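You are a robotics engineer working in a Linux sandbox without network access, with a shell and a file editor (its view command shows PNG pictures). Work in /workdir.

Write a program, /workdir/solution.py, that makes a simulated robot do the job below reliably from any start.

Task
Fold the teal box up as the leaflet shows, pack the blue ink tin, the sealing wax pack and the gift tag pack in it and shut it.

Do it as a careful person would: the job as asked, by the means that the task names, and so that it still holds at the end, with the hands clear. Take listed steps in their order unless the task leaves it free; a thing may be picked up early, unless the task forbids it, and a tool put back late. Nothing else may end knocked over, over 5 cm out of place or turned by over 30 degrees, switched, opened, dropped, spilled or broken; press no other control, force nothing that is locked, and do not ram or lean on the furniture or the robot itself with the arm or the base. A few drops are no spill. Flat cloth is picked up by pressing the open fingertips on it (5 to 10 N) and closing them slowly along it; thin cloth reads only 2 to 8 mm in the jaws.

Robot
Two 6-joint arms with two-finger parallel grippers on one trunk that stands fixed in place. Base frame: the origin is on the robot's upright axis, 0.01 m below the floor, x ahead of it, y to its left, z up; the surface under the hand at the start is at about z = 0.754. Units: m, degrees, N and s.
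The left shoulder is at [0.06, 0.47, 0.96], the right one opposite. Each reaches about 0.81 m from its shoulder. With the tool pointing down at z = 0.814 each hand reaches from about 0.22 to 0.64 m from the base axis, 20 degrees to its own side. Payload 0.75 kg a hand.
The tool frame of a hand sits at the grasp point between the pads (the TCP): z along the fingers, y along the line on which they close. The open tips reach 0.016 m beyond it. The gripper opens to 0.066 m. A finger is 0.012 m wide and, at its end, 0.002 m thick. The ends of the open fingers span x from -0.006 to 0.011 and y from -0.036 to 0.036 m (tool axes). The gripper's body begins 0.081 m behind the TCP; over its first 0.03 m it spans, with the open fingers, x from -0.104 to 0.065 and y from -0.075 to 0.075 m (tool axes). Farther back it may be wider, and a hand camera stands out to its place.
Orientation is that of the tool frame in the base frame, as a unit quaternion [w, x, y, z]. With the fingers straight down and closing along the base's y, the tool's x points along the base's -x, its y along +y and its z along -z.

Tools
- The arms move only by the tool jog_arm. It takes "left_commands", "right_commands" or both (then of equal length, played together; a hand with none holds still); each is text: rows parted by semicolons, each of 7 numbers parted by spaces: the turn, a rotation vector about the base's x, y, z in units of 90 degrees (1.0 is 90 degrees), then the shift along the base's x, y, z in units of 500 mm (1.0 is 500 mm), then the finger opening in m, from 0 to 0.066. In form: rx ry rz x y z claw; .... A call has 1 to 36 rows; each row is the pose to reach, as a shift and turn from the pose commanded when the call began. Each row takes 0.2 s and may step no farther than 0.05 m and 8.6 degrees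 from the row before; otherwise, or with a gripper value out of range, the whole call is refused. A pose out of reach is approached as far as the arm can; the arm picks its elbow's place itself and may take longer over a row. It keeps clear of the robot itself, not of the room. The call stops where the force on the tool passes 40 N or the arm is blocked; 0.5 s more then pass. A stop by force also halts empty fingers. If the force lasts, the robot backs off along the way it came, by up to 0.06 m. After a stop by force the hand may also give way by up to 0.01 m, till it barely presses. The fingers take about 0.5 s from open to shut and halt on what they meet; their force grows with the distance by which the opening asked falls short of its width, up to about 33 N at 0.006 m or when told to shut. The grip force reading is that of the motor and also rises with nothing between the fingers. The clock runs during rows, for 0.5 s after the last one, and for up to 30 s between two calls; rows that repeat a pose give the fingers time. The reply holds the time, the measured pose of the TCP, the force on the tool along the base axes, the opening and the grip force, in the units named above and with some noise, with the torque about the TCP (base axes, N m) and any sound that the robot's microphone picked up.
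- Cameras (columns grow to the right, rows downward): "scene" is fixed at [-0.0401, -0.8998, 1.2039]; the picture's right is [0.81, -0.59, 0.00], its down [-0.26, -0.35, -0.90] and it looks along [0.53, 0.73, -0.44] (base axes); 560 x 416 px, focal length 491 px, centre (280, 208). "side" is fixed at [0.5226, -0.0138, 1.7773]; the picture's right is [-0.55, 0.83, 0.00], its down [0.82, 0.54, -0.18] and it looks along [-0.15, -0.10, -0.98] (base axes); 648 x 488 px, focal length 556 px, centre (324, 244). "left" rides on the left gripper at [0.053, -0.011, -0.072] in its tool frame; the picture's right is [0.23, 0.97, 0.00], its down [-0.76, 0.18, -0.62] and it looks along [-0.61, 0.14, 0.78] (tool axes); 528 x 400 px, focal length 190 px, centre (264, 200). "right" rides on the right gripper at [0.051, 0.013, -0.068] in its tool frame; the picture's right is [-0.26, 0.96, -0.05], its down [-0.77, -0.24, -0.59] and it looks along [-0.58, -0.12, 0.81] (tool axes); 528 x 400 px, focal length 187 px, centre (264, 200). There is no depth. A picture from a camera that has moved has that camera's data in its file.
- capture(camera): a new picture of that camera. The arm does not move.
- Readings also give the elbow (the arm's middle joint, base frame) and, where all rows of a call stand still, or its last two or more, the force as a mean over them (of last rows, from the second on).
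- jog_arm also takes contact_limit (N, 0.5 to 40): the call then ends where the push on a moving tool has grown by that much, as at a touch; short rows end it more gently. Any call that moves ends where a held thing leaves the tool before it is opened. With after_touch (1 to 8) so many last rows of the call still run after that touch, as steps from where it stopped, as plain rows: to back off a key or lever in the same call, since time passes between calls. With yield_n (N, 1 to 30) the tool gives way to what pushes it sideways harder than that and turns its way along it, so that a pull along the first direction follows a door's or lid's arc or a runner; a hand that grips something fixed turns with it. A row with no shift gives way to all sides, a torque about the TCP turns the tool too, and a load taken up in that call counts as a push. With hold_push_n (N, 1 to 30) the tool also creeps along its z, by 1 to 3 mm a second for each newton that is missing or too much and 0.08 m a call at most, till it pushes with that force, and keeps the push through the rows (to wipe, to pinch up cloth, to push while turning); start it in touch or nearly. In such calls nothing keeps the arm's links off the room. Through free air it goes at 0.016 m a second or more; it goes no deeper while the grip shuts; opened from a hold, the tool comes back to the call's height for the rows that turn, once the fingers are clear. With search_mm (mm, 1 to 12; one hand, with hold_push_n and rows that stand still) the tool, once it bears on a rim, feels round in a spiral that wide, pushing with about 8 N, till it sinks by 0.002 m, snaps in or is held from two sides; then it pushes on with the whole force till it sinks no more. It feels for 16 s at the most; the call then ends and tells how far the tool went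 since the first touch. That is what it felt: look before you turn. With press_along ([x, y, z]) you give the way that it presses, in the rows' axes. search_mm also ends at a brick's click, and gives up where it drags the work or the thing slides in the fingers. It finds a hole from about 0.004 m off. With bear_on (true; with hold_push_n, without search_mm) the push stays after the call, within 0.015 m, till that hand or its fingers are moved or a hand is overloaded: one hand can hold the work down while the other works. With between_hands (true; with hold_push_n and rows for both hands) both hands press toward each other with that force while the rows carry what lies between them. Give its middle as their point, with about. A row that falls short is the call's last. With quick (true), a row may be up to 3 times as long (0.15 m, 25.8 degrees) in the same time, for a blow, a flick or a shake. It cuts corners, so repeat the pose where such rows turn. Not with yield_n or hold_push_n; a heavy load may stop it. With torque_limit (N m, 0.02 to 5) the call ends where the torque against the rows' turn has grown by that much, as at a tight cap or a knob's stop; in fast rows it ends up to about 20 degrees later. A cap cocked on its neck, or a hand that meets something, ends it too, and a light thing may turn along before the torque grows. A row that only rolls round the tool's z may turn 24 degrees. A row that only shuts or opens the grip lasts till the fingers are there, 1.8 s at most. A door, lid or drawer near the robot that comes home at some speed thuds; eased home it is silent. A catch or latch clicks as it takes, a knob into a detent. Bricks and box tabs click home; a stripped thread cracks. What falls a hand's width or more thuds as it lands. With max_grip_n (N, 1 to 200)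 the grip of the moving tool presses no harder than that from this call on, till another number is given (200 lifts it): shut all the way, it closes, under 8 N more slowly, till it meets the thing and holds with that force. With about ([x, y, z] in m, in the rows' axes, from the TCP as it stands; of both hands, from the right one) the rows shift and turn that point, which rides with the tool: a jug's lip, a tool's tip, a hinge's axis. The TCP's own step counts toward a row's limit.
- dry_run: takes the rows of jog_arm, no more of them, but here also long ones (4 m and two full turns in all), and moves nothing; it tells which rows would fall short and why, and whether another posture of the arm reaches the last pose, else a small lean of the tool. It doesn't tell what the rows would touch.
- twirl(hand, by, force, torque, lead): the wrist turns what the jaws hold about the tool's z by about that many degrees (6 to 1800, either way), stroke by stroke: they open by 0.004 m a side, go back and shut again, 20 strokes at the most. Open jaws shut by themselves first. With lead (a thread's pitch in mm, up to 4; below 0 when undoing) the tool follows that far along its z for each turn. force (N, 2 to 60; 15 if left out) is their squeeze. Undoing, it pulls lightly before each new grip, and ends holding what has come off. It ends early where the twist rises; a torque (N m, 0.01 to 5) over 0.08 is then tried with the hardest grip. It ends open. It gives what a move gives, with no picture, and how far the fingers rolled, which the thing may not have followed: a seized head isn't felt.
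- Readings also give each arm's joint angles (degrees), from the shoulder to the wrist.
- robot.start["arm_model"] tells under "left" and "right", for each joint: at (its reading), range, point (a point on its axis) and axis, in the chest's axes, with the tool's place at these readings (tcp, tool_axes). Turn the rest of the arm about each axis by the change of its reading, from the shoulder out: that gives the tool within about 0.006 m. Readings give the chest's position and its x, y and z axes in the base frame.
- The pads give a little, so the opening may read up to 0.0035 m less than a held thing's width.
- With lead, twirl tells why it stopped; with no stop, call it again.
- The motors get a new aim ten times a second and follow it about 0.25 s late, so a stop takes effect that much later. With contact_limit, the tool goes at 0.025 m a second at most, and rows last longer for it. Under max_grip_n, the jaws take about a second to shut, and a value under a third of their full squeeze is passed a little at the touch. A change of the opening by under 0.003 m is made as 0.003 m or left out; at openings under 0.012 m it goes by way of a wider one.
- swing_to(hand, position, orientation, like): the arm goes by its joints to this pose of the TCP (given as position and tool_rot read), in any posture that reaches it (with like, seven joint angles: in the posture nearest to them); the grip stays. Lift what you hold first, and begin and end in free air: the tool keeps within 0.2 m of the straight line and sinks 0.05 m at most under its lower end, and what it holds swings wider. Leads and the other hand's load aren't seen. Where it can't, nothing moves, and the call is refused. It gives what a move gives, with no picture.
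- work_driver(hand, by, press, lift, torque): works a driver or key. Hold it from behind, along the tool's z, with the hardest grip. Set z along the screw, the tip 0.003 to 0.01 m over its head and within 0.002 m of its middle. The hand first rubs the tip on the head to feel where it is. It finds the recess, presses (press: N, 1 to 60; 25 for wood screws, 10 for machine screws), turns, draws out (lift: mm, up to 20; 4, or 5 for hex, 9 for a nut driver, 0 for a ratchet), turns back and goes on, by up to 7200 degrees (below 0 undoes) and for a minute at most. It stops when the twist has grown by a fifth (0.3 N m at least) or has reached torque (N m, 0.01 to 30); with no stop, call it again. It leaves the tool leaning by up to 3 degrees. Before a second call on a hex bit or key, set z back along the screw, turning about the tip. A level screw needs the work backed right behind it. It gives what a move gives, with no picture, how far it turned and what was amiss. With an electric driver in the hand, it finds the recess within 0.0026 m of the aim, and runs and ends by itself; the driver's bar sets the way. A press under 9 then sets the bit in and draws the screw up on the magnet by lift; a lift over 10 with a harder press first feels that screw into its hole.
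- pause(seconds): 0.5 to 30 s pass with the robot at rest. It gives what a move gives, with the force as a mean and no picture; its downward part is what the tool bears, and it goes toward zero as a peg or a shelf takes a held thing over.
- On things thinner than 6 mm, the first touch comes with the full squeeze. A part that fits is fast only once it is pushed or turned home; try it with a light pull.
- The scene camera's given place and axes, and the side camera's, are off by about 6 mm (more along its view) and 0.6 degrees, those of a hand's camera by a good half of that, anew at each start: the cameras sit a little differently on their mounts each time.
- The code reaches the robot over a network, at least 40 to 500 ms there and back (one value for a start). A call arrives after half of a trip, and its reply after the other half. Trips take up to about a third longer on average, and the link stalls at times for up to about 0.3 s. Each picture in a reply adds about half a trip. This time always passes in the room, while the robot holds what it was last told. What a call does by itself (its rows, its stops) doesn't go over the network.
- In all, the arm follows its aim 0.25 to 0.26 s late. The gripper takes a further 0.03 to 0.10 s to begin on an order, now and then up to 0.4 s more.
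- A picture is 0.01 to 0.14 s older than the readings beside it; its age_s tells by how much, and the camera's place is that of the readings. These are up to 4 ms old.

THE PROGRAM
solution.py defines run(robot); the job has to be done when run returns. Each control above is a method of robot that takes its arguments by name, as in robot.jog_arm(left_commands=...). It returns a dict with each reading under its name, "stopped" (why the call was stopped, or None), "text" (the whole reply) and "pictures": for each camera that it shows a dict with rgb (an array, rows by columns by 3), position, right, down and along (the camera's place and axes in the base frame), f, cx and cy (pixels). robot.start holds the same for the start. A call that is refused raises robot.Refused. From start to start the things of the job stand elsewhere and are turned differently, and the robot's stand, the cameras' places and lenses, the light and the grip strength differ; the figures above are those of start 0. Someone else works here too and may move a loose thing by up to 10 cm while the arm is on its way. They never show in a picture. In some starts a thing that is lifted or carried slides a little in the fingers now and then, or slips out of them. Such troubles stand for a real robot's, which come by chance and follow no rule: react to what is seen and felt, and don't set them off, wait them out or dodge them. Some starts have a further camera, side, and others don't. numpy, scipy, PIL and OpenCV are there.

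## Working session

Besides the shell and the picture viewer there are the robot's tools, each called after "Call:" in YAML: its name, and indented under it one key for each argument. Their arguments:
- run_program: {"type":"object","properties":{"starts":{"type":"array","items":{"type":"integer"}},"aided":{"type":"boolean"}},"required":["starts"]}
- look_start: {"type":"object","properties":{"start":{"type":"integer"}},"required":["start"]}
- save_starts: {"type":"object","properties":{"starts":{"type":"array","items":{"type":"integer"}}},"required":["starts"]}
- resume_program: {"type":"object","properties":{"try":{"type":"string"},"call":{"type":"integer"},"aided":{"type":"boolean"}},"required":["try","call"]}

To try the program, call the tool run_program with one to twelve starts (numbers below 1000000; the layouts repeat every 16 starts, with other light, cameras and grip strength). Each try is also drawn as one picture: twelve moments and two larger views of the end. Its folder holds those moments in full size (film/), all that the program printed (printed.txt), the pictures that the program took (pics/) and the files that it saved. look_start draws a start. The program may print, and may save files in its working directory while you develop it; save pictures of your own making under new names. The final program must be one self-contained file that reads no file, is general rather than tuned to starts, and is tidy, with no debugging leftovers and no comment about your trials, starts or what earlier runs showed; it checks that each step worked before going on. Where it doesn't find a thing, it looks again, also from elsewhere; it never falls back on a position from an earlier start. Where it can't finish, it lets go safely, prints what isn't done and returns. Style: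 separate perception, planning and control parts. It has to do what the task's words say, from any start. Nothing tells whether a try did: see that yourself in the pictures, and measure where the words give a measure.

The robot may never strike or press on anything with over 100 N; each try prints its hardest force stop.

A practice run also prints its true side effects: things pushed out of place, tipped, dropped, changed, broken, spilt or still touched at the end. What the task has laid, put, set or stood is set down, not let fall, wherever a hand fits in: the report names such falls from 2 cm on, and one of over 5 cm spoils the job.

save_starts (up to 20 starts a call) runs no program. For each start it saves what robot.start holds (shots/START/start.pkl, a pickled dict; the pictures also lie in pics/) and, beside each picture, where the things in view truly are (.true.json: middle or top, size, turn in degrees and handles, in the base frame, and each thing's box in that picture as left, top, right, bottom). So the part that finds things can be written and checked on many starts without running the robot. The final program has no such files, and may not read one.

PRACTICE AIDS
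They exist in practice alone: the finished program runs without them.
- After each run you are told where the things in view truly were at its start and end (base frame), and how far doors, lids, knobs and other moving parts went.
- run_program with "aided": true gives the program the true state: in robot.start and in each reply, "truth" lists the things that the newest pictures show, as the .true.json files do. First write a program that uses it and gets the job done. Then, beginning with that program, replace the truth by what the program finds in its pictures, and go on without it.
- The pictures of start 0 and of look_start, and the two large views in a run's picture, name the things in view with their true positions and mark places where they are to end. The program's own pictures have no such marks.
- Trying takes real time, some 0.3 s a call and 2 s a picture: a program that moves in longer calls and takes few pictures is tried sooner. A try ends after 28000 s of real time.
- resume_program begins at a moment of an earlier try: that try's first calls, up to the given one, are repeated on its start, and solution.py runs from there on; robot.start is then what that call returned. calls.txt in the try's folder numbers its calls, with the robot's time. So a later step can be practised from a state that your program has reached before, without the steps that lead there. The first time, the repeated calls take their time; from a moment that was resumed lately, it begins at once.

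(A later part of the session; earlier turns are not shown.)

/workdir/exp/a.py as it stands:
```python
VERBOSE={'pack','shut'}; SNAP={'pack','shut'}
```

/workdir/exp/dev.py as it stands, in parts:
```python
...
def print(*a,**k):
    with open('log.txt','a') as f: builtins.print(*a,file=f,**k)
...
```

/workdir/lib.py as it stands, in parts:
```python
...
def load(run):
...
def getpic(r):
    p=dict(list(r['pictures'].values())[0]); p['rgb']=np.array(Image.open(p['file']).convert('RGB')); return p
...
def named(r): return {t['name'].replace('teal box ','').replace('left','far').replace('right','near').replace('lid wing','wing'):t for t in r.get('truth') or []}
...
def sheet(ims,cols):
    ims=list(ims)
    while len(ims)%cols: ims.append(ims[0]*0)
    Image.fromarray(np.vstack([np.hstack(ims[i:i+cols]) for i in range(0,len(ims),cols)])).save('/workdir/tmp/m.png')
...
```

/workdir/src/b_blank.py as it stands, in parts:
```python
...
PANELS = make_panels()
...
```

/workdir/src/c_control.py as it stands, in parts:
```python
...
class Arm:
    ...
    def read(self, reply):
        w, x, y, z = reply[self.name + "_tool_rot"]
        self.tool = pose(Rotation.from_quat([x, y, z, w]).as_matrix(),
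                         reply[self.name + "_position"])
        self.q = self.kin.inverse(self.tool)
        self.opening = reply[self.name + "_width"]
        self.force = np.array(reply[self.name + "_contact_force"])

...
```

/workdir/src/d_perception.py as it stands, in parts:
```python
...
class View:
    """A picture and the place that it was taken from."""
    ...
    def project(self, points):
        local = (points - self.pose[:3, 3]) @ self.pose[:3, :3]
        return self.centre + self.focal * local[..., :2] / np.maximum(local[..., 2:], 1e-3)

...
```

View /workdir/runs/067_start7/film.png

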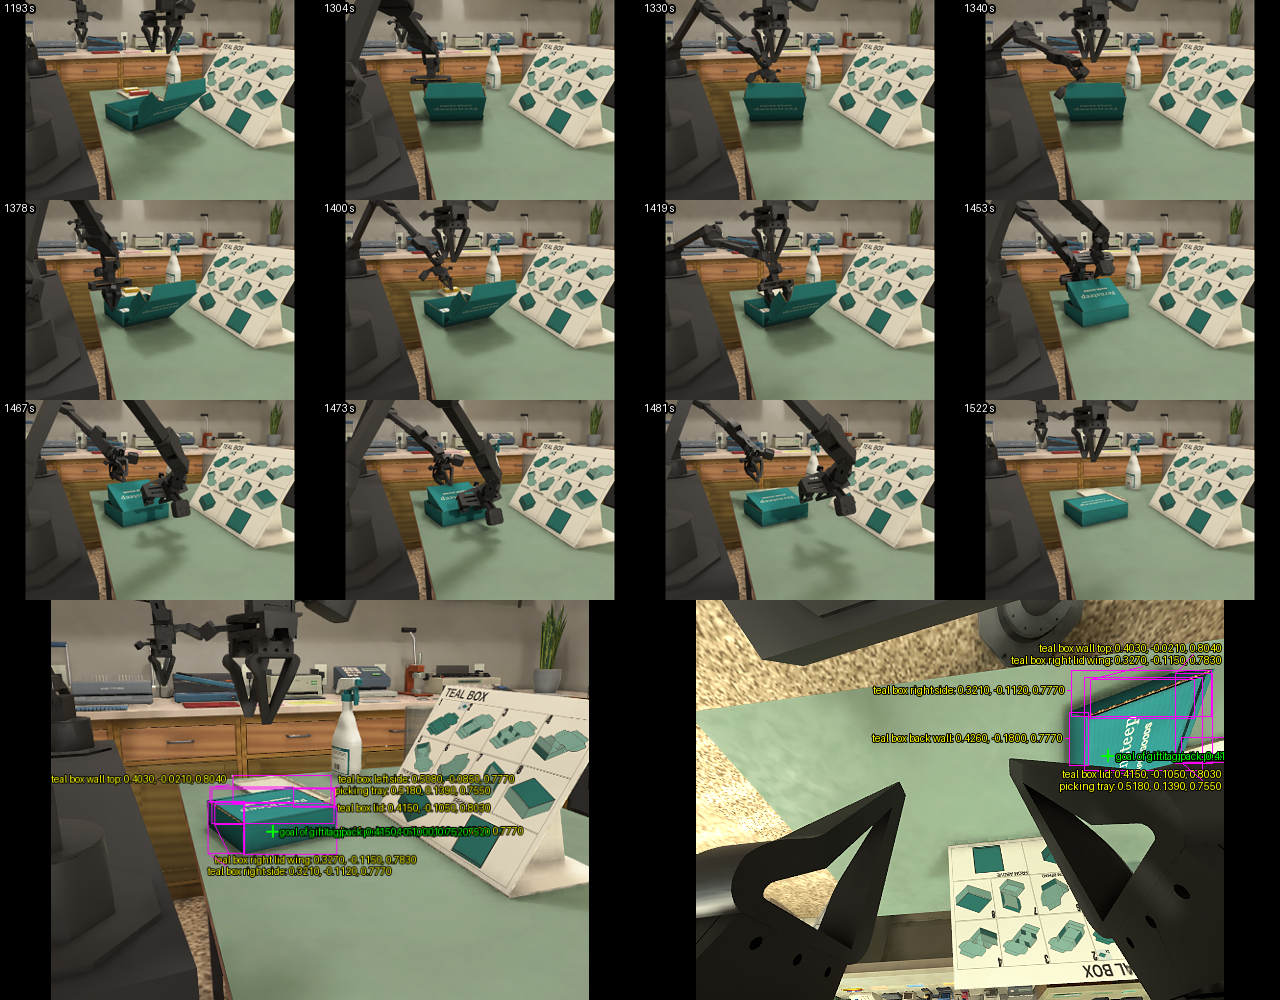

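```bash
cd /workdir && cp -r src /tmp/src_067 && echo "VERBOSE={'pack','shut','lock','back wall'}; SNAP={'lock','shut'}" > exp/a.py && ./mk a && cat > sum <<'E'
#!/usr/bin/env python3
"""short summary of the newest batch (or given prefix): tries per step, troubles"""
import sys,glob,re
pre=sys.argv[1] if len(sys.argv)>1 else sorted(glob.glob('runs/*'))[-1].split('/')[1][:3]
for d in sorted(glob.glob(f'runs/{pre}*'),key=lambda d:int(d.split('start')[1])):
    try: t=open(d+'/log.txt').read()
    except OSError: print(d,'no log'); continue
    out=[]
    for s in t.split('== ')[1:]:
        name=''.join(w[0] for w in s.split(':')[0].split() if w not in('the','fold','in','up'))
        ch=re.findall(r'\[[lr]\d+ (-?\d+)( ->)?',s); g=len(re.findall('glimpse',s)); sl=sum(bool(c[1]) for c in ch)
        lee=min([int(c[0]) for c in ch],default=99); bang=len(re.findall(r'! .*(stopped|reach)',s)); m=re.search(r'MARK call (\d+)',s)
        out.append(f"{name}:{g-sl}"+(f"+{sl}s" if sl else '')+(f" L{lee}" if lee<8 else '')+(f" !{bang}" if bang else '')+(f" @{m.group(1)}" if m and '-m' in sys.argv else ''))
    ts=re.findall(r't ([\d.]+)\n',t); f=t.split('FAILED')[1].strip()[-200:] if 'FAILED' in t else 'ok'
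    print(d[5:],'|'.join(out),'=>',f,ts[-1] if ts else '')
E
chmod +x sum; ./sum 067
```

```text
067_start7 pswp:1+1s L7|pgtp:1+1s L1|sl:2 => ok 1519.2
```

Call:
run_program:
  starts: [0,1,3,5,8,11]
  aided: true

```text
start 0: the program ran to its end; ended at 1379 s after 681 calls; force stops 0; side effects: none; picture: runs/068_start0/film.png
truly, at the start (base frame, m): teal box middle [0.377, -0.227, 0.756], turned 171.0 degrees; blue ink tin middle [0.506, 0.159, 0.768], turned 160.0 degrees; teal box inside top [0.377, -0.229, 0.757], turned 171.0 degrees; sealing wax pack middle [0.52, 0.08, 0.767], turned 17.0 degrees; gift tag pack middle [0.545, 0.0, 0.767], turned -176.0 degrees; teal box inner wall middle [0.403, -0.061, 0.756], turned to -0.0 degrees (shut 90.0, open 0.0); teal box wall top middle [0.398, -0.09, 0.756], turned to -0.0 degrees (shut 90.0, open 0.0); teal box right side middle [0.258, -0.208, 0.756], turned to 0.0 degrees (shut 90.0, open 0.0); teal box right front ear middle [0.274, -0.102, 0.756], turned to -0.0 degrees (shut 90.0, open 0.0); picking tray middle [0.528, 0.086, 0.761], turned -163.0 degrees; teal box front wall middle [0.394, -0.12, 0.756], turned to -0.0 degrees (shut 90.0, open 0.0); teal box right back ear middle [0.242, -0.315, 0.756], turned to 0.0 degrees (shut 90.0, open 0.0); teal box back wall middle [0.361, -0.334, 0.756], turned to -0.0 degrees (shut 90.0, open 0.0); teal box left front ear middle [0.513, -0.139, 0.756], turned to -0.0 degrees (shut 90.0, open 0.0); teal box left side middle [0.496, -0.245, 0.756], turned to 0.0 degrees (shut 90.0, open 0.0); teal box left back ear middle [0.48, -0.352, 0.756], turned to 0.0 degrees (shut 90.0, open 0.0)
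truly, at the end (base frame, m): teal box middle [0.381, -0.036, 0.756], turned -161.0 degrees; blue ink tin middle [0.34, -0.028, 0.767], turned 109.0 degrees; teal box inside top [0.382, -0.038, 0.757], turned -161.0 degrees; sealing wax pack middle [0.403, -0.082, 0.766], turned 19.0 degrees; gift tag pack middle [0.41, -0.013, 0.766], turned -71.0 degrees; teal box right back ear middle [0.345, -0.131, 0.783], turned to 89.5 degrees (shut 90.0, open 0.0); box leaflet middle [0.643, -0.383, 0.887], turned -106.0 degrees; teal box back wall middle [0.408, -0.114, 0.783], turned to 87.6 degrees (shut 90.0, open 0.0); teal box right lid wing middle [0.298, -0.068, 0.789], turned to 91.5 degrees (shut 90.0, open 0.0); teal box right side middle [0.292, -0.066, 0.783], turned to 89.9 degrees (shut 90.0, open 0.0); teal box wall top middle [0.356, 0.038, 0.809], turned to 85.1 degrees (shut 90.0, open 0.0); teal box lid middle [0.383, -0.043, 0.809], turned to 92.3 degrees (shut 90.0, open 0.0); teal box left front ear middle [0.417, 0.059, 0.783], turned to 89.6 degrees (shut 90.0, open 0.0); teal box left back ear middle [0.468, -0.089, 0.783], turned to 89.5 degrees (shut 90.0, open 0.0); teal box front wall middle [0.355, 0.041, 0.783], turned to 89.5 degrees (shut 90.0, open 0.0); teal box inner wall middle [0.357, 0.035, 0.783], turned to 94.1 degrees (shut 90.0, open 0.0)
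truly, parts that move: teal box inner wall turns from 90 (shut) to 0 (open) degrees: -0 at the start, -0 to 121.1 on the way, 94.1 at the end; teal box wall top turns from 90 (shut) to 0 (open) degrees: -0 at the start, -0.1 to 85.2 on the way, 85.1 at the end; teal box right side turns from 90 (shut) to 0 (open) degrees: 0 at the start, 0 to 138.8 on the way, 89.9 at the end; teal box right front ear turns from 90 (shut) to 0 (open) degrees: -0 at the start, -8.7 to 141.9 on the way, 89.6 at the end; teal box front wall turns from 90 (shut) to 0 (open) degrees: -0 at the start, -2.2 to 91.5 on the way, 89.5 at the end; teal box right back ear turns from 90 (shut) to 0 (open) degrees: 0 at the start, -8.6 to 154.5 on the way, 89.5 at the end; teal box back wall turns from 90 (shut) to 0 (open) degrees: -0 at the start, -1.8 to 90.5 on the way, 87.6 at the end; teal box left front ear turns from 90 (shut) to 0 (open) degrees: -0 at the start, -14.5 to 141.6 on the way, 89.6 at the end
shut the lid |  e -3 -0 1 w31 g0 F -0 -0 -4
  679 met 0.86 moved -1 1 0 err 2 2 0.5 BW 88/88 lid 92/92 LF 92/87
MARK call 680 t 1375.1

start 1: the program ran to its end; ended at 1575 s after 728 calls; force stops 0; side effects: none; picture: runs/068_start1/film.png
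truly, at the start (base frame, m): teal box middle [0.333, -0.059, 0.753], turned -173.0 degrees; blue ink tin middle [0.344, 0.212, 0.765], turned 32.0 degrees; teal box inside top [0.333, -0.061, 0.755], turned -173.0 degrees; sealing wax pack middle [0.328, 0.29, 0.766], turned -6.0 degrees; gift tag pack middle [0.337, 0.364, 0.764], turned 171.0 degrees; teal box front wall middle [0.32, 0.048, 0.753], turned to -0.0 degrees (shut 90.0, open 0.0); teal box wall top middle [0.317, 0.078, 0.753], turned to -0.0 degrees (shut 90.0, open 0.0); teal box left front ear middle [0.44, 0.062, 0.753], turned to -0.0 degrees (shut 90.0, open 0.0); teal box inner wall middle [0.313, 0.107, 0.753], turned to -0.0 degrees (shut 90.0, open 0.0); teal box left side middle [0.453, -0.045, 0.753], turned to 0.0 degrees (shut 90.0, open 0.0); teal box right front ear middle [0.201, 0.033, 0.753], turned to -0.0 degrees (shut 90.0, open 0.0); teal box right side middle [0.213, -0.073, 0.753], turned to 0.0 degrees (shut 90.0, open 0.0); teal box back wall middle [0.346, -0.167, 0.753], turned to -0.0 degrees (shut 90.0, open 0.0); teal box left back ear middle [0.465, -0.152, 0.753], turned to 0.0 degrees (shut 90.0, open 0.0); teal box right back ear middle [0.226, -0.18, 0.753], turned to 0.0 degrees (shut 90.0, open 0.0); picking tray middle [0.342, 0.292, 0.758], turned -7.0 degrees
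truly, at the end (base frame, m): teal box middle [0.298, 0.027, 0.753], turned -165.0 degrees; blue ink tin middle [0.261, 0.041, 0.764], turned -75.0 degrees; teal box inside top [0.299, 0.025, 0.755], turned -165.0 degrees; sealing wax pack middle [0.317, -0.02, 0.764], turned -165.0 degrees; gift tag pack middle [0.325, 0.053, 0.763], turned -75.0 degrees; picking tray middle [0.342, 0.292, 0.758], turned -7.0 degrees; teal box wall top middle [0.278, 0.103, 0.807], turned to 86.4 degrees (shut 90.0, open 0.0); teal box left front ear middle [0.341, 0.119, 0.78], turned to 89.6 degrees (shut 90.0, open 0.0); teal box front wall middle [0.277, 0.106, 0.78], turned to 89.5 degrees (shut 90.0, open 0.0); teal box inner wall middle [0.279, 0.099, 0.781], turned to 92.8 degrees (shut 90.0, open 0.0); teal box lid flap middle [0.28, 0.095, 0.784], turned to 87.4 degrees (shut 90.0, open 0.0); teal box right front ear middle [0.216, 0.087, 0.78], turned to 89.6 degrees (shut 90.0, open 0.0); teal box right back ear middle [0.255, -0.065, 0.78], turned to 89.5 degrees (shut 90.0, open 0.0); teal box back wall middle [0.319, -0.053, 0.78], turned to 87.6 degrees (shut 90.0, open 0.0); teal box left side middle [0.389, 0.051, 0.78], turned to 89.6 degrees (shut 90.0, open 0.0); teal box left lid wing middle [0.385, 0.046, 0.786], turned to 92.7 degrees (shut 90.0, open 0.0)
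truly, parts that move: teal box front wall turns from 90 (shut) to 0 (open) degrees: -0 at the start, -1.5 to 92.2 on the way, 89.5 at the end; teal box wall top turns from 90 (shut) to 0 (open) degrees: -0 at the start, -0 to 86.6 on the way, 86.4 at the end; teal box left front ear turns from 90 (shut) to 0 (open) degrees: -0 at the start, -12.4 to 141.2 on the way, 89.6 at the end; teal box inner wall turns from 90 (shut) to 0 (open) degrees: -0 at the start, -0 to 120.7 on the way, 92.8 at the end; teal box left side turns from 90 (shut) to 0 (open) degrees: 0 at the start, 0 to 139.6 on the way, 89.6 at the end; teal box right front ear turns from 90 (shut) to 0 (open) degrees: -0 at the start, -3.2 to 141.3 on the way, 89.6 at the end; teal box right side turns from 90 (shut) to 0 (open) degrees: 0 at the start, 0 to 136.1 on the way, 89.6 at the end; teal box back wall turns from 90 (shut) to 0 (open) degrees: -0 at the start, -2.3 to 90.5 on the way, 87.6 at the end
shut the lid | l e -1 -1 0 w31 g0 F 0 -1 -3
  726 met 0.76 moved 1 1 -0 err 0 1 0.1 BW 89/88 lid 91/92 LF 92/87
MARK call 727 t 1570.7

start 3: the program ran to its end; ended at 1944 s after 977 calls; force stops 0; side effects: none; picture: runs/068_start3/film.png
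truly, at the start (base frame, m): teal box middle [0.402, -0.086, 0.737], turned -164.0 degrees; blue ink tin middle [0.257, 0.215, 0.749], turned -42.0 degrees; teal box inside top [0.403, -0.088, 0.738], turned -164.0 degrees; sealing wax pack middle [0.343, 0.232, 0.749], turned 142.0 degrees; gift tag pack middle [0.414, 0.246, 0.748], turned -34.0 degrees; picking tray middle [0.327, 0.24, 0.741], turned -86.0 degrees; teal box right side middle [0.286, -0.12, 0.737], turned to 0.0 degrees (shut 90.0, open 0.0); desk calendar middle [0.648, 0.422, 0.83], turned 118.0 degrees; teal box right front ear middle [0.256, -0.017, 0.737], turned to -0.0 degrees (shut 90.0, open 0.0); teal box front wall middle [0.371, 0.018, 0.737], turned to -0.0 degrees (shut 90.0, open 0.0); teal box right back ear middle [0.317, -0.223, 0.737], turned to 0.0 degrees (shut 90.0, open 0.0); teal box back wall middle [0.433, -0.19, 0.737], turned to -0.0 degrees (shut 90.0, open 0.0); teal box wall top middle [0.363, 0.046, 0.737], turned to -0.0 degrees (shut 90.0, open 0.0); teal box inner wall middle [0.355, 0.075, 0.737], turned to -0.0 degrees (shut 90.0, open 0.0); teal box left side middle [0.518, -0.052, 0.737], turned to 0.0 degrees (shut 90.0, open 0.0); teal box left front ear middle [0.487, 0.051, 0.737], turned to -0.0 degrees (shut 90.0, open 0.0)
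truly, at the end (base frame, m): teal box middle [0.43, 0.02, 0.737], turned -150.0 degrees; blue ink tin middle [0.396, 0.012, 0.748], turned 120.0 degrees; teal box inside top [0.431, 0.018, 0.738], turned -150.0 degrees; sealing wax pack middle [0.343, 0.232, 0.749], turned 142.0 degrees; gift tag pack middle [0.414, 0.246, 0.748], turned -34.0 degrees; teal box right lid wing middle [0.439, -0.173, 0.837], turned to 93.8 degrees (shut 90.0, open 0.0); picking tray middle [0.327, 0.24, 0.741], turned -86.0 degrees; teal box lid flap middle [0.553, -0.193, 0.889], turned to 36.8 degrees (shut 90.0, open 0.0); teal box wall top middle [0.371, 0.123, 0.777], turned to 54.5 degrees (shut 90.0, open 0.0); teal box inner wall middle [0.383, 0.102, 0.791], turned to 57.0 degrees (shut 90.0, open 0.0); desk calendar middle [0.648, 0.422, 0.83], turned 118.0 degrees; teal box lid middle [0.521, -0.138, 0.819], turned to -0.5 degrees (shut 90.0, open 0.0); teal box front wall middle [0.38, 0.107, 0.755], turned to 44.4 degrees (shut 90.0, open 0.0); teal box left front ear middle [0.448, 0.123, 0.765], turned to 84.7 degrees (shut 90.0, open 0.0); teal box right back ear middle [0.41, -0.081, 0.766], turned to 90.8 degrees (shut 90.0, open 0.0); teal box right front ear middle [0.331, 0.056, 0.766], turned to 84.1 degrees (shut 90.0, open 0.0)
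truly, parts that move: teal box right side turns from 90 (shut) to 0 (open) degrees: 0 at the start, 0 to 143.3 on the way, 83.7 at the end; teal box right front ear turns from 90 (shut) to 0 (open) degrees: -0 at the start, -18.6 to 140.9 on the way, 84.1 at the end; teal box front wall turns from 90 (shut) to 0 (open) degrees: -0 at the start, -3.7 to 89.2 on the way, 44.4 at the end; teal box right back ear turns from 90 (shut) to 0 (open) degrees: 0 at the start, -18.6 to 154.6 on the way, 90.8 at the end; teal box back wall turns from 90 (shut) to 0 (open) degrees: -0 at the start, -1.7 to 41 on the way, 39.8 at the end; teal box wall top turns from 90 (shut) to 0 (open) degrees: -0 at the start, -0.1 to 97.3 on the way, 54.5 at the end; teal box inner wall turns from 90 (shut) to 0 (open) degrees: -0 at the start, -0 to 98.7 on the way, 57 at the end; teal box left side turns from 90 (shut) to 0 (open) degrees: 0 at the start, 0 to 144.4 on the way, 86.1 at the end
pack the sealing wax pack | 90/57 LF 44/37
  975 met 0.37 moved -1 38 -1 err -6 35 0.3 FW 90/44 WT 90/54 IW 90/57

FAILED the box can't be made out

start 5: the program ran to its end; ended at 1856 s after 876 calls; force stops 0; side effects: none; picture: runs/068_start5/film.png
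truly, at the start (base frame, m): teal box middle [0.326, 0.043, 0.744], turned -176.0 degrees; blue ink tin middle [0.216, 0.352, 0.755], turned 50.0 degrees; teal box inside top [0.326, 0.041, 0.745], turned -176.0 degrees; sealing wax pack middle [0.283, 0.338, 0.756], turned 83.0 degrees; gift tag pack middle [0.37, 0.342, 0.755], turned 6.0 degrees; teal box right side middle [0.206, 0.034, 0.744], turned to 0.0 degrees (shut 90.0, open 0.0); teal box back wall middle [0.334, -0.065, 0.744], turned to -0.0 degrees (shut 90.0, open 0.0); teal box right back ear middle [0.214, -0.073, 0.744], turned to 0.0 degrees (shut 90.0, open 0.0); teal box front wall middle [0.318, 0.151, 0.744], turned to -0.0 degrees (shut 90.0, open 0.0); teal box right front ear middle [0.198, 0.141, 0.744], turned to -0.0 degrees (shut 90.0, open 0.0); teal box wall top middle [0.316, 0.18, 0.744], turned to -0.0 degrees (shut 90.0, open 0.0); teal box left side middle [0.446, 0.052, 0.744], turned to 0.0 degrees (shut 90.0, open 0.0); teal box inner wall middle [0.314, 0.21, 0.744], turned to -0.0 degrees (shut 90.0, open 0.0); teal box left back ear middle [0.454, -0.056, 0.744], turned to 0.0 degrees (shut 90.0, open 0.0); teal box left front ear middle [0.438, 0.159, 0.744], turned to -0.0 degrees (shut 90.0, open 0.0); teal box lid middle [0.342, -0.168, 0.744], turned to 0.0 degrees (shut 90.0, open 0.0)
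truly, at the end (base frame, m): teal box middle [0.38, 0.007, 0.744], turned -162.0 degrees; blue ink tin middle [0.342, 0.01, 0.754], turned 108.0 degrees; sealing wax pack middle [0.405, -0.045, 0.754], turned -161.0 degrees; gift tag pack middle [0.403, 0.035, 0.754], turned 108.0 degrees; picking tray middle [0.285, 0.349, 0.749], turned -86.0 degrees; teal box wall top middle [0.355, 0.082, 0.797], turned to 91.1 degrees (shut 90.0, open 0.0); teal box left front ear middle [0.417, 0.102, 0.77], turned to 89.6 degrees (shut 90.0, open 0.0); teal box front wall middle [0.354, 0.085, 0.77], turned to 89.5 degrees (shut 90.0, open 0.0); teal box right back ear middle [0.343, -0.087, 0.77], turned to 89.5 degrees (shut 90.0, open 0.0); teal box inner wall middle [0.357, 0.078, 0.771], turned to 88.1 degrees (shut 90.0, open 0.0); teal box lid flap middle [0.358, 0.074, 0.775], turned to 87.3 degrees (shut 90.0, open 0.0); teal box right front ear middle [0.294, 0.062, 0.77], turned to 89.6 degrees (shut 90.0, open 0.0); teal box back wall middle [0.405, -0.071, 0.77], turned to 87.6 degrees (shut 90.0, open 0.0); box leaflet middle [0.621, 0.15, 0.875], turned -85.0 degrees
truly, parts that move: teal box right side turns from 90 (shut) to 0 (open) degrees: 0 at the start, 0 to 141.5 on the way, 90.1 at the end; teal box back wall turns from 90 (shut) to 0 (open) degrees: -0 at the start, -5.1 to 90.5 on the way, 87.6 at the end; teal box right back ear turns from 90 (shut) to 0 (open) degrees: 0 at the start, -14.3 to 153.4 on the way, 89.5 at the end; teal box front wall turns from 90 (shut) to 0 (open) degrees: -0 at the start, -1.3 to 91.4 on the way, 89.5 at the end; teal box right front ear turns from 90 (shut) to 0 (open) degrees: -0 at the start, -14.3 to 141.4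 on the way, 89.6 at the end; teal box wall top turns from 90 (shut) to 0 (open) degrees: -0 at the start, -0.1 to 91.5 on the way, 91.1 at the end; teal box left side turns from 90 (shut) to 0 (open) degrees: 0 at the start, 0 to 139.9 on the way, 90.1 at the end; teal box inner wall turns from 90 (shut) to 0 (open) degrees: -0 at the start, -0 to 110 on the way, 88.1 at the end
shut the lid |  -3 -1 -0 w30 g0 F -1 -0 -4
  874 met 0.77 moved 1 -0 -0 err 3 3 0.4 BW 89/88 lid 92/92 LF 92/87
MARK call 875 t 1852.6

start 8: the program ran to its end; ended at 1277 s after 603 calls; force stops 0; side effects: none; picture: runs/068_start8/film.png
truly, at the start (base frame, m): teal box middle [0.396, -0.152, 0.744], turned -171.0 degrees; blue ink tin middle [0.536, 0.102, 0.756], turned 77.0 degrees; teal box inside top [0.397, -0.153, 0.746], turned -171.0 degrees; sealing wax pack middle [0.481, 0.188, 0.756], turned -142.0 degrees; gift tag pack middle [0.46, 0.256, 0.756], turned 52.0 degrees; teal box front wall middle [0.379, -0.045, 0.744], turned to -0.0 degrees (shut 90.0, open 0.0); teal box right side middle [0.277, -0.171, 0.744], turned to 0.0 degrees (shut 90.0, open 0.0); teal box right front ear middle [0.26, -0.065, 0.744], turned to -0.0 degrees (shut 90.0, open 0.0); teal box wall top middle [0.375, -0.015, 0.744], turned to -0.0 degrees (shut 90.0, open 0.0); teal box inner wall middle [0.37, 0.014, 0.744], turned to -0.0 degrees (shut 90.0, open 0.0); teal box back wall middle [0.413, -0.259, 0.744], turned to -0.0 degrees (shut 90.0, open 0.0); teal box right back ear middle [0.294, -0.277, 0.744], turned to 0.0 degrees (shut 90.0, open 0.0); teal box left side middle [0.515, -0.133, 0.744], turned to 0.0 degrees (shut 90.0, open 0.0); teal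 box left front ear middle [0.498, -0.026, 0.744], turned to -0.0 degrees (shut 90.0, open 0.0); picking tray middle [0.485, 0.175, 0.749], turned 26.0 degrees; teal box left back ear middle [0.532, -0.239, 0.744], turned to 0.0 degrees (shut 90.0, open 0.0)
truly, at the end (base frame, m): teal box middle [0.392, -0.076, 0.744], turned 155.0 degrees; blue ink tin middle [0.537, 0.102, 0.756], turned 77.0 degrees; teal box inside top [0.391, -0.078, 0.746], turned 155.0 degrees; sealing wax pack middle [0.482, 0.188, 0.756], turned -142.0 degrees; gift tag pack middle [0.46, 0.256, 0.756], turned 52.0 degrees; teal box lid flap middle [0.26, -0.356, 0.744], turned to 0.3 degrees (shut 90.0, open 0.0); teal box left lid wing middle [0.4, -0.317, 0.744], turned to 0.5 degrees (shut 90.0, open 0.0); teal box lid middle [0.302, -0.267, 0.744], turned to 0.0 degrees (shut 90.0, open 0.0); teal box right lid wing middle [0.201, -0.224, 0.744], turned to 0.2 degrees (shut 90.0, open 0.0); teal box left back ear middle [0.418, -0.173, 0.771], turned to 92.6 degrees (shut 90.0, open 0.0); teal box back wall middle [0.346, -0.174, 0.744], turned to -0.0 degrees (shut 90.0, open 0.0); teal box right back ear middle [0.3, -0.119, 0.771], turned to 90.7 degrees (shut 90.0, open 0.0); picking tray middle [0.486, 0.175, 0.749], turned 26.0 degrees; teal box left side middle [0.477, -0.116, 0.771], turned to 89.0 degrees (shut 90.0, open 0.0); teal box right side middle [0.307, -0.036, 0.771], turned to 90.3 degrees (shut 90.0, open 0.0); lotion bottle middle [0.685, 0.329, 0.829], turned -127.0 degrees
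truly, parts that move: teal box front wall turns from 90 (shut) to 0 (open) degrees: -0 at the start, -1.1 to 91.4 on the way, 89.5 at the end; teal box right side turns from 90 (shut) to 0 (open) degrees: 0 at the start, 0 to 134.8 on the way, 90.3 at the end; teal box right front ear turns from 90 (shut) to 0 (open) degrees: -0 at the start, -0.9 to 141 on the way, 89.6 at the end; teal box wall top turns from 90 (shut) to 0 (open) degrees: -0 at the start, -0.1 to 85.3 on the way, 85.2 at the end; teal box inner wall turns from 90 (shut) to 0 (open) degrees: -0 at the start, -0 to 108.4 on the way, 94 at the end; teal box back wall turns from 90 (shut) to 0 (open) degrees: -0 at the start, -2.4 to 0.2 on the way, -0 at the end; teal box right back ear turns from 90 (shut) to 0 (open) degrees: 0 at the start, -0.9 to 153.6 on the way, 90.7 at the end; teal box left side turns from 90 (shut) to 0 (open) degrees: 0 at the start, 0 to 142.9 on the way, 89 at the end
fold the lid's wings | oved -0 0 0 err -1 1 0.7
  601 met 0.79 moved -4 -0 -2 err -0 1 0.4 fwing -2/0

FAILED the far wing doesn't stay folded

start 11: the program ran to its end; ended at 1068 s after 528 calls; force stops 0; side effects: none; picture: runs/068_start11/film.png
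truly, at the start (base frame, m): teal box middle [0.323, -0.219, 0.74], turned -178.0 degrees; blue ink tin middle [0.389, 0.219, 0.752], turned -14.0 degrees; teal box inside top [0.323, -0.221, 0.742], turned -178.0 degrees; sealing wax pack middle [0.378, 0.134, 0.752], turned 149.0 degrees; gift tag pack middle [0.356, 0.044, 0.752], turned 42.0 degrees; box leaflet middle [0.573, -0.361, 0.872], turned -87.0 degrees; teal box left back ear middle [0.447, -0.323, 0.74], turned to 0.0 degrees (shut 90.0, open 0.0); picking tray middle [0.378, 0.134, 0.745], turned 179.0 degrees; teal box left side middle [0.444, -0.216, 0.74], turned to 0.0 degrees (shut 90.0, open 0.0); teal box back wall middle [0.326, -0.328, 0.74], turned to -0.0 degrees (shut 90.0, open 0.0); teal box left lid wing middle [0.44, -0.43, 0.74], turned to 0.0 degrees (shut 90.0, open 0.0); teal box inner wall middle [0.318, -0.052, 0.74], turned to -0.0 degrees (shut 90.0, open 0.0); teal box wall top middle [0.318, -0.081, 0.74], turned to -0.0 degrees (shut 90.0, open 0.0); teal box lid middle [0.33, -0.431, 0.74], turned to 0.0 degrees (shut 90.0, open 0.0); teal box front wall middle [0.319, -0.111, 0.74], turned to -0.0 degrees (shut 90.0, open 0.0); teal box left front ear middle [0.44, -0.108, 0.74], turned to -0.0 degrees (shut 90.0, open 0.0)
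truly, at the end (base frame, m): teal box middle [0.355, -0.196, 0.74], turned 179.0 degrees; blue ink tin middle [0.389, 0.219, 0.752], turned -14.0 degrees; teal box inside top [0.354, -0.198, 0.742], turned 179.0 degrees; sealing wax pack middle [0.378, 0.134, 0.752], turned 149.0 degrees; gift tag pack middle [0.356, 0.044, 0.752], turned 42.0 degrees; teal box right back ear middle [0.274, -0.272, 0.777], turned to 90.9 degrees (shut 90.0, open 0.0); teal box lid middle [0.349, -0.407, 0.74], turned to 0.0 degrees (shut 90.0, open 0.0); teal box right lid wing middle [0.239, -0.408, 0.741], turned to 0.9 degrees (shut 90.0, open 0.0); teal box back wall middle [0.352, -0.304, 0.74], turned to -0.0 degrees (shut 90.0, open 0.0); teal box lid flap middle [0.347, -0.506, 0.74], turned to 0.0 degrees (shut 90.0, open 0.0); teal box left back ear middle [0.43, -0.276, 0.776], turned to 90.1 degrees (shut 90.0, open 0.0); teal box left lid wing middle [0.459, -0.413, 0.741], turned to 0.4 degrees (shut 90.0, open 0.0); teal box right side middle [0.249, -0.193, 0.765], turned to 65.1 degrees (shut 90.0, open 0.0); box leaflet middle [0.6, -0.367, 0.872], turned -94.0 degrees; teal box left side middle [0.459, -0.199, 0.765], turned to 67.5 degrees (shut 90.0, open 0.0); teal box right front ear middle [0.277, -0.107, 0.776], turned to 71.8 degrees (shut 90.0, open 0.0)
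truly, parts that move: teal box left back ear turns from 90 (shut) to 0 (open) degrees: 0 at the start, -12 to 152.7 on the way, 90.1 at the end; teal box left side turns from 90 (shut) to 0 (open) degrees: 0 at the start, 0 to 140.5 on the way, 67.5 at the end; teal box back wall turns from 90 (shut) to 0 (open) degrees: -0 at the start, -2.4 to 3 on the way, -0 at the end; teal box left lid wing turns from 90 (shut) to 0 (open) degrees: 0 at the start, 0 to 0.4 on the way, 0.4 at the end; teal box inner wall turns from 90 (shut) to 0 (open) degrees: -0 at the start, -0 to 108.4 on the way, 40.2 at the end; teal box wall top turns from 90 (shut) to 0 (open) degrees: -0 at the start, -5.3 to 97.9 on the way, 12.8 at the end; teal box lid turns from 90 (shut) to 0 (open) degrees: 0 at the start, -0.1 to 0.1 on the way, 0 at the end; teal box front wall turns from 90 (shut) to 0 (open) degrees: -0 at the start, -2.5 to 90.7 on the way, 50.4 at the end
lock the front wall | oved 1 0 -0 err -5 -1 0.2 WT 31/13 IW 70/40 FFE 84/74 NS 83/65 NFE 84/72
 [l6 -26]
FAILED the hands have no room for it
```

```bash
cd /workdir && ./sum
```

```text
068_start0 fb:0|s:12+1s L6|fbe:1+1s|nbe:1|ffe:1|nfe:1+1s|sfw:1|lfw:1+1s|lw:13+2s|lf:3|bw:1+1s|pbit:1|pswp:1+1s|pgtp:1|sl:2 => ok 1375.1
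068_start1 fb:0|s:11+2s L-26 !1|fbe:1|nbe:1|ffe:1+1s|nfe:1+1s|sfw:1|lfw:1+1s L3|lw:12+2s !1|lf:4 !1|bw:1+1s|pbit:1|pswp:1+1s|pgtp:1|sl:2+1s L3 => ok 1570.7
068_start3 fb:0|s:15+2s L-44 !5|fbe:1+1s|nbe:1|ffe:1|nfe:1+1s|sfw:1|lfw:6+2s L4 !3|lw:11+2s !2|lf:4|bw:1+1s|pbit:2|pswp:0+1s => the box can't be made out 1865.2
068_start5 fb:0|s:12+4s L-31 !1|fbe:1|nbe:1|ffe:1+1s|nfe:1+1s|sfw:1|lfw:1+1s|lw:19+3s L7 !1|lf:4|bw:1+1s|pbit:1 L3|pswp:1+1s|pgtp:1|sl:4+1s L1 => ok 1852.6
068_start8 fb:0|s:16+4s !4|fbe:1+1s|nbe:1|ffe:1+1s|nfe:1+1s|sfw:1|lfw:1+1s|lw:14+2s => the far wing doesn't stay folded 936.9
068_start11 fb:0|s:13+3s L-40 !1|fbe:1|nbe:1|ffe:1|nfe:1+1s L0|sfw:1|lfw:2+5s L-26 !3 => the hands have no room for it 698.6
```

```bash
cd /workdir && cat > seg <<'E'
#!/bin/bash
# seg RUNPREFIX START PATTERN : the log of one step
awk -v p="$3" '/^==/{on=($0~p)} on' runs/$1*_start$2/log.txt | sed -e 's/  */ /g' -e 's/-0 /0 /g' | cut -c1-${W:-150}
E
chmod +x seg; grep -h '  ! ' runs/068_*/log.txt | sed -e 's/! [0-9]* //' -e 's/row [0-9]*//' | cut -c1-110 | sort | uniq -c; ./seg 068 3 'lock the' | head -60
```

```text
      4    heard: click, click
      1    left hand out of reach, :  (row 12: the arm would meet the robot's body
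      1    right hand out of reach, :  (row 13: the arm would meet the robot's body
      5    stopped (right hand): the held thing left the tool
      6    stopped in  (left hand): the held thing left the tool
     10    stopped in  (right hand): the held thing left the tool
== lock the front wall: [l7 9 -> 355 -160 -0] [r12 25] 338 glimpse 0.88 moved 1 -1 0 err 0 -1 0.2
 340 FS=89 FFE=84 FBE=90 FW=26 WT=1 NFE=83 NBE=92 NS=84 | box -2 -1 1 | r e -3 1 -4 w2 g0 F -4 -3 3
 342 | box -23 -63 0 tilt 1 | r e 0 0 0 w2 g0 F 5 6 -3
 344 FS=86 | box -23 -62 0 | r e 1 0 0 w30 g0 F 0 1 -4
 349 met 0.83 moved 1 -2 0 err -1 0 -0.2
 [l7 9] 351 glimpse 0.71 moved 1 -2 0 err -1 -2 0.2
 354 | box 1 1 0 | r e -1 1 0 w9 g0 F 1 0 24
 356 IW=5 WT=6 NFE=85 FW=66 NS=82 FS=84 FFE=86 | box 2 -1 0 | l e 2 2 -2 w66 g0 F 6 -6 -5
 358 NFE=95 WT=73 IW=16 FW=88 NS=86 FS=86 FFE=94 | box 2 -1 0 | l e 4 -1 2 w56 g0 F -2 5 6
 360 WT=75 | box 2 0 0 | r e 0 1 0 w9 g0 F 0 0 -4
 362 | box 2 0 0 | r e 0 1 -1 w0 g0 F -7 -5 1
 364 NFE=92 WT=91 FS=90 NS=90 FFE=92 | box 2 0 0 | l e 3 0 0 w51 g0 F -2 8 5
 366 NFE=89 WT=93 IW=25 FFE=89 | box 2 0 0 | l e 3 -2 5 w43 g0 F -1 6 7
 ! 367 stopped in row 4 (left hand): the held thing left the tool
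 370 IW=39 WT=96 | box 1 -2 0 | l e 2 -3 3 w36 g0 F 1 1 4
 372 IW=50 | box 1 -2 0 | l e 1 -2 4 w29 g0 F -3 10 6
 374 IW=64 | box 0 2 0 | l e 1 -4 9 w20 g0 F 4 -13 -0
 376 | box 0 2 0 | l e 0 -4 9 w20 g0 F 5 -12 0
 378 | box 0 2 0 | l e 1 -4 9 w20 g0 F -2 5 14
 380 IW=66 WT=95 | box 0 2 0 | r e -1 0 -1 w0 g0 F -10 -8 0
 382 | box 0 2 0 | r e -1 -1 -3 w0 g0 F 1 0 26
 384 | box 0 2 0 | l e 1 -4 9 w20 g0 F 2 -4 22
 386 | box 0 2 0 | l e 1 -4 8 w20 g0 F -1 6 20
 388 | box 0 2 0 | l e 1 -5 4 w22 g0 F 2 -2 16
 391 IW=61 WT=96 | box -1 3 -1 | l e -1 -4 4 w25 g0 F 1 -1 -4
 393 | box -1 4 -1 | r e 1 -1 0 w0 g0 F 8 5 -2
 395 IW=38 NFE=84 FS=86 WT=57 FW=50 FFE=85 NS=84 | box -3 -3 0 | l e -2 -2 1 w60 g0 F 0 1 -4
 400 met 0.78 moved -3 -4 0 err 0 -1 -0.0 FW 51/50 WT 36/57 IW 70/38
 [l7 9] 403 glimpse 0.77 moved -1 0 0 err -1 -1 -0.1 WT 36/57 IW 70/38
 406 | box 0 1 0 | r e -1 0 0 w9 g0 F 0 0 22
 408 NFE=100 IW=39 WT=61 FW=79 FS=85 FFE=88 | box 0 1 0 | l e 3 1 1 w59 g0 F -4 11 4
 410 NFE=89 IW=52 WT=67 FW=82 NS=88 FS=88 | box 0 1 0 | l e 3 0 -2 w49 g0 F -1 7 5
 412 | box 0 1 0 | r e 0 1 0 w9 g0 F 0 0 -4
 414 | box 0 1 0 | r e 0 0 -1 w0 g0 F -7 -6 1
 416 IW=57 WT=73 FW=84 FS=90 NS=90 FFE=89 | box -1 2 0 | l e 3 1 -1 w42 g0 F -2 8 4
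 ! 417 stopped in row 4 (left hand): the held thing left the tool
 420 IW=59 FW=87 WT=82 | box -1 1 0 | l e 2 0 0 w36 g0 F -1 5 4
 422 IW=62 FW=88 WT=89 | box -1 1 0 | l e 1 -1 0 w29 g0 F -3 11 4
 424 IW=70 WT=92 | box -1 4 0 | l e 0 -3 5 w20 g0 F 4 -15 -2
 426 | box -1 4 0 | l e 0 -3 5 w20 g0 F 3 -14 -2
 428 IW=72 | box -1 4 0 | l e 0 -2 5 w20 g0 F -1 2 10
 430 WT=90 | box -1 4 0 | r e -1 1 0 w0 g0 F -8 -8 1
 432 IW=73 | box -1 4 0 | r e -2 0 -2 w0 g0 F -1 -1 26
 434 | box -1 4 0 | l e 1 -2 5 w20 g0 F 0 -2 22
 436 | box -1 4 0 | l e 1 -2 4 w20 g0 F 0 4 19
 438 | box -1 4 0 | l e 0 -3 0 w22 g0 F 3 -1 16
 441 IW=68 WT=93 | box -2 5 0 | l e -1 -2 3 w25 g0 F 0 -3 -3
 443 IW=63 | box -2 5 0 | r e 0 0 0 w0 g0 F 8 6 -2
 445 IW=42 NFE=84 FS=86 WT=57 FW=50 FFE=85 NS=84 | box -3 -7 1 | l e -3 -2 2 w60 g0 F 0 0 -4
 450 met 0.88 moved -3 -9 1 err -1 -2 -0.1 FW 49/50 WT 47/57 IW 58/42
 [l7 4] 453 glimpse 0.85 moved -1 0 0 err -1 -2 -0.2 WT 47/57 IW 58/42
 456 | box 1 2 0 | r e 0 0 0 w11 g0 F 3 2 22
 458 NFE=95 WT=58 FW=77 FS=85 FFE=88 | box 1 2 0 | l e 4 2 1 w61 g0 F -2 10 5
 460 NFE=89 WT=66 IW=55 FW=84 NS=88 FS=88 FFE=89 | box 1 2 0 | l e 2 2 -5 w50 g0 F -3 10 4
 462 | box 1 2 0 | r e 1 1 0 w11 g0 F 0 0 -4
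 464 | box 1 2 0 | r e 0 0 0 w0 g0 F -7 -5 1
 466 IW=60 FW=86 WT=74 FS=89 NS=89 | box 0 1 0 | l e 0 1 -5 w43 g0 F -2 6 4
 468 IW=63 WT=80 | box 0 2 0 | l e 0 1 -1 w36 g0 F -3 11 4
 470 IW=68 FW=88 WT=85 | box 1 1 0 | l e 1 0 0 w29 g0 F -3 13 4
 472 IW=76 WT=88 | box 0 5 1 | l e -1 -2 5 w20 g0 F -1 -1 -0
```

```bash
cd /workdir && ./seg 068 3 'lock the' | tail -n +61 | grep -E 'met|glimpse|reach|\[' ; for s in 0 1 5 8 11; do echo "--- $s"; ./seg 068 $s 'lock the' | grep -E '\| l e|heard|met|\[' | sed -E 's/ (NFE|FFE|NS|FS|NBE|FBE)=[0-9]+//g; s/ g0//' | sed -n '3,14p'; done
```

```text
 498 met 0.86 moved -1 -8 1 err 0 -1 0.1 FW 50/50 WT 47/57 IW 59/46
 [l7 9 -> 350 -160 0] [r18 25] 500 glimpse 0.83 moved 1 1 0 err 0 0 0.0 WT 47/57 IW 59/46
 511 met 0.83 moved 1 2 1 err -1 -1 -0.1 WT 47/56 IW 59/46
 [l7 9] 513 glimpse 0.82 moved 0 0 0 err -1 0 -0.1 WT 47/56 IW 59/46
 561 met 0.88 moved 0 -5 1 err 0 -1 -0.0 FW 50/50 WT 48/57 IW 59/49
 [l7 9] 564 glimpse 0.87 moved -1 0 0 err -1 -1 -0.1 WT 48/57 IW 59/49
 609 met 0.87 moved -3 -7 1 err -1 -1 -0.2 FW 50/50 WT 49/57 IW 59/52
 [l7 7] 612 glimpse 0.87 moved -1 0 0 err -1 -1 -0.2 WT 49/57
 657 met 0.88 moved -3 3 0 err -1 -1 -0.0 FW 88/89 WT 90/75 IW 90/96
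--- 0
 [l8 21] 297 glimpse 0.58 moved 0 -2 1 err 3 0 1.2
 302 IW=5 WT=6 FW=66 | box -2 -3 -1 | l e 2 3 -2 w66 F 6 -4 -4
 304 WT=51 IW=28 FW=92 | box -2 -3 -1 | l e 6 0 9 w56 F -3 6 5
 310 WT=45 IW=56 | box -2 -4 -1 | l e 6 -1 8 w50 F -4 8 9
 312 WT=42 IW=77 | box -2 -4 -1 | l e 6 -2 8 w42 F -2 6 8
 314 IW=94 FW=89 | box -2 -5 -1 | l e 5 -3 7 w37 F -3 7 6
 316 IW=101 WT=44 | box -2 -5 -1 | l e 5 -3 10 w30 F -3 9 8
 318 IW=113 WT=49 | box -5 -4 -1 | l e 3 -5 14 w18 F 4 -10 3
 320 IW=116 WT=52 | box -5 -4 -1 | l e 2 -4 13 w15 F 3 -4 0
 322 IW=121 WT=58 FW=90 BW=-2 | box -5 -6 -1 tilt 1 | l e 3 -3 13 w8 F 3 -2 17
 ! 327 heard: click, click
 328 IW=100 WT=80 | box -5 -6 -1 tilt 1 | l e 2 -3 10 w9 F 2 -1 21
--- 1
 [l7 3] 300 glimpse 0.67 moved 0 1 1 err 0 2 0.8
 305 IW=5 WT=6 FW=65 | box 0 -4 0 | l e 2 1 -1 w66 F 3 -6 -4
 307 WT=52 IW=27 FW=92 | box 0 -4 0 | l e 3 -1 6 w56 F -3 10 10
 313 IW=38 | box 1 -8 0 | l e 4 -6 11 w50 F -1 7 11
 315 WT=51 IW=44 | box 2 -9 0 | l e 5 -9 20 w45 F -4 10 15
 317 WT=41 IW=64 | box 2 -9 0 | l e 4 -11 26 w36 F -2 8 17
 319 IW=97 WT=50 FW=88 | box 1 -7 0 | l e 2 -6 10 w28 F 0 3 7
 321 IW=120 FW=90 WT=59 BW=-2 | box 0 -4 0 tilt 2 | l e 1 -3 11 w8 F 3 -11 3
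 323 IW=119 WT=54 BW=0 | box -1 -2 -1 | l e 0 -3 9 w12 F 2 -10 2
 325 IW=120 WT=59 BW=-2 | box -1 -3 0 tilt 2 | l e 0 -2 9 w8 F -1 6 14
 ! 330 heard: click, click
 331 IW=98 WT=83 | box 0 -3 0 tilt 2 | l e 0 -2 3 w9 F 2 -4 17
--- 5
 [l7 8] 329 glimpse 0.65 moved -2 0 0 err 0 5 0.9
 334 IW=5 WT=6 FW=66 | box -2 -5 -1 | l e 1 1 -2 w65 F 5 -5 -4
 336 WT=55 IW=20 FW=91 | box -2 -5 -1 | l e 5 0 8 w56 F 1 3 3
 342 WT=52 IW=44 | box -2 -6 -1 | l e 5 -2 7 w50 F -4 9 10
 344 WT=55 IW=65 | box -2 -6 -1 | l e 5 -3 5 w44 F -2 6 7
 346 IW=82 FW=90 | box -2 -6 -1 | l e 4 -3 5 w35 F -2 7 7
 348 IW=94 FW=88 | box -2 -6 -1 | l e 4 -2 6 w28 F -1 7 6
 350 IW=110 FW=90 WT=70 BW=-2 | box -5 -5 -1 tilt 2 | l e 1 -1 9 w8 F 2 -6 1
 352 IW=108 WT=62 BW=0 | box -4 -2 -1 | l e 1 -1 9 w14 F 0 1 1
 354 WT=71 BW=-2 | box -4 -5 -1 tilt 2 | l e 1 -1 8 w8 F -2 3 15
 ! 359 heard: click, click
 360 IW=91 WT=89 | box -4 -5 -1 tilt 2 | l e 2 -1 5 w9 F 0 3 21
--- 8
 [l7 9] 381 glimpse 0.61 moved -1 -5 1 err 1 -3 0.8
 386 IW=5 WT=6 FW=64 | box -1 -5 0 | l e 1 1 -2 w66 F 4 -5 -4
 388 WT=54 IW=27 FW=91 | box -1 -5 0 | l e 4 -2 6 w56 F -3 9 11
 394 IW=36 | box -1 -7 0 | l e 5 -4 11 w50 F -3 10 12
 396 IW=42 | box 0 -8 0 | l e 6 -8 18 w43 F -3 10 16
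 398 WT=48 IW=60 | box 0 -8 0 | l e 5 -10 24 w37 F -3 10 18
 400 IW=74 FW=88 WT=79 | box -2 -4 0 | l e 2 -2 4 w27 F -2 9 5
 402 IW=108 FW=90 WT=72 BW=-1 | box -2 -3 1 tilt 1 | l e 0 -2 6 w8 F 4 -12 -0
 404 IW=104 WT=68 BW=0 | box -2 1 0 | l e 1 -1 6 w14 F 3 -10 0
 406 IW=108 WT=72 | box -2 -1 0 tilt 1 | l e 0 -1 5 w8 F 0 0 12
 ! 411 heard: click, click
 412 IW=98 WT=83 | box -2 -1 0 | l e 0 -1 4 w9 F -1 4 18
--- 11
 [l7 7] 317 glimpse 0.65 moved 0 -4 0 err -3 -3 0.7
 322 IW=5 WT=6 FW=66 | box 3 -1 0 | l e 3 1 -2 w65 F 5 -5 -4
 324 WT=60 IW=23 FW=90 | box 3 -1 0 | l e 5 -2 5 w57 F -2 5 8
 330 WT=71 IW=28 | box 3 0 0 | l e 4 -3 5 w49 F -1 6 7
 332 WT=94 IW=30 | box 3 -1 0 | l e 4 0 1 w42 F -3 7 6
 334 WT=98 IW=36 | box 3 0 0 | l e 3 0 5 w34 F -3 10 7
 338 IW=49 | box 3 -1 0 | l e 3 -1 5 w28 F -4 11 6
 340 IW=63 | box 2 0 0 | l e 1 -6 10 w20 F 6 -14 1
 342 WT=96 | box 2 0 0 | l e 1 -5 10 w19 F -3 6 2
 344 IW=64 | box 2 0 0 | l e 1 -5 10 w19 F -3 7 12
 350 | box 2 0 0 | l e 1 -5 10 w19 F 0 4 20
 352 | box 2 0 0 | l e 1 -5 10 w20 F 0 3 20
```

```bash
cd /workdir && cat > tmp/t20.py <<'E'
from lib import *
for run,a,b in [('068_start0',297,322),('068_start1',300,322),('068_start8',381,404),('068_start11',317,340),('068_start3',351,374),('068_start3',628,657)]:
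    print(run); ang={}; last=None
    for n,name,kw,r,note in load(run):
        T=named(r); ang.update({k:t['now'] for k,t in T.items() if k in PANELS})
        if a<=n<=b and name=='capture':
            row=[round(ang[k]) for k in ('front wall','wall top','inner wall','near side','far side','near front ear','far front ear')]
            if row!=last: print(n,*row,end=' | ')
            last=row
    print()
E
./py tmp/t20.py; ./py - <<'E'
from lib import *
ims=[]
for run,ns in (('068_start1',(313,317)),('068_start3',(364,374))):
    for n,name,kw,r,note in load(run):
        if name=='capture' and n in ns:
            p=getpic(r); v=View(p); c=v.project(np.array(named(r)['wall top']['centre'])).astype(int)
            ims.append(cv2.resize(p['rgb'][c[1]-40:c[1]+35,c[0]-55:c[0]+55],None,fx=5,fy=5,interpolation=cv2.INTER_CUBIC))
sheet([(255*(i/255.)**.6).astype('u1') for i in ims],2)
E
```

```text
068_start0
297 23 1 0 82 85 84 84 | 302 66 6 5 81 83 85 85 | 304 92 51 28 82 82 99 100 | 306 91 51 28 82 82 99 100 | 308 91 52 28 82 82 99 99 | 310 91 45 56 83 83 97 96 | 312 91 42 77 84 84 94 94 | 314 89 42 94 85 85 91 91 | 316 89 44 101 85 85 89 89 | 318 89 49 113 86 86 90 90 | 320 90 52 116 87 87 90 90 | 322 90 58 121 88 88 90 90 | 
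068_start1
300 26 1 0 81 82 84 83 | 305 65 6 5 81 81 84 84 | 307 92 52 27 82 82 104 104 | 309 92 53 29 82 82 104 104 | 311 92 54 29 82 82 105 105 | 313 92 53 38 83 83 104 104 | 315 92 51 44 84 84 104 104 | 317 91 41 64 84 84 101 101 | 319 88 50 97 86 86 89 89 | 321 90 59 120 88 88 90 90 | 
068_start8
381 19 1 0 78 85 84 82 | 386 64 6 5 78 83 84 85 | 388 91 54 27 82 83 106 99 | 390 91 56 28 82 83 106 99 | 392 91 57 28 82 83 107 99 | 394 91 56 36 84 84 107 99 | 396 91 55 42 85 84 106 98 | 398 91 48 60 87 84 104 97 | 400 88 79 74 88 88 90 90 | 402 90 72 108 88 88 90 90 | 404 89 68 104 88 88 90 90 | 
068_start11
317 24 1 0 80 84 84 84 | 322 66 6 5 80 83 85 85 | 324 90 60 23 83 84 103 97 | 326 90 62 23 83 84 103 96 | 328 89 64 23 84 84 102 96 | 330 91 71 28 88 87 105 98 | 332 91 94 30 90 90 93 93 | 334 90 98 36 90 90 92 92 | 338 90 98 49 90 90 90 90 | 340 89 97 63 90 90 90 90 | 
068_start3
351 25 1 0 84 86 83 84 | 356 66 6 5 82 84 85 86 | 358 88 73 16 86 86 95 94 | 360 88 75 16 86 86 94 94 | 364 87 91 17 90 90 92 92 | 366 87 93 25 90 90 89 89 | 370 88 96 39 90 90 90 90 | 372 89 97 50 90 90 90 90 | 374 89 96 64 90 90 90 90 | 
068_start3
629 88 75 79 89 89 90 90 | 631 89 78 92 89 89 90 90 | 633 89 77 92 89 89 90 90 | 635 89 74 97 89 89 90 90 | 637 89 74 98 89 89 90 90 | 641 89 74 99 89 89 90 90 | 648 89 75 96 89 89 90 90 | 
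```

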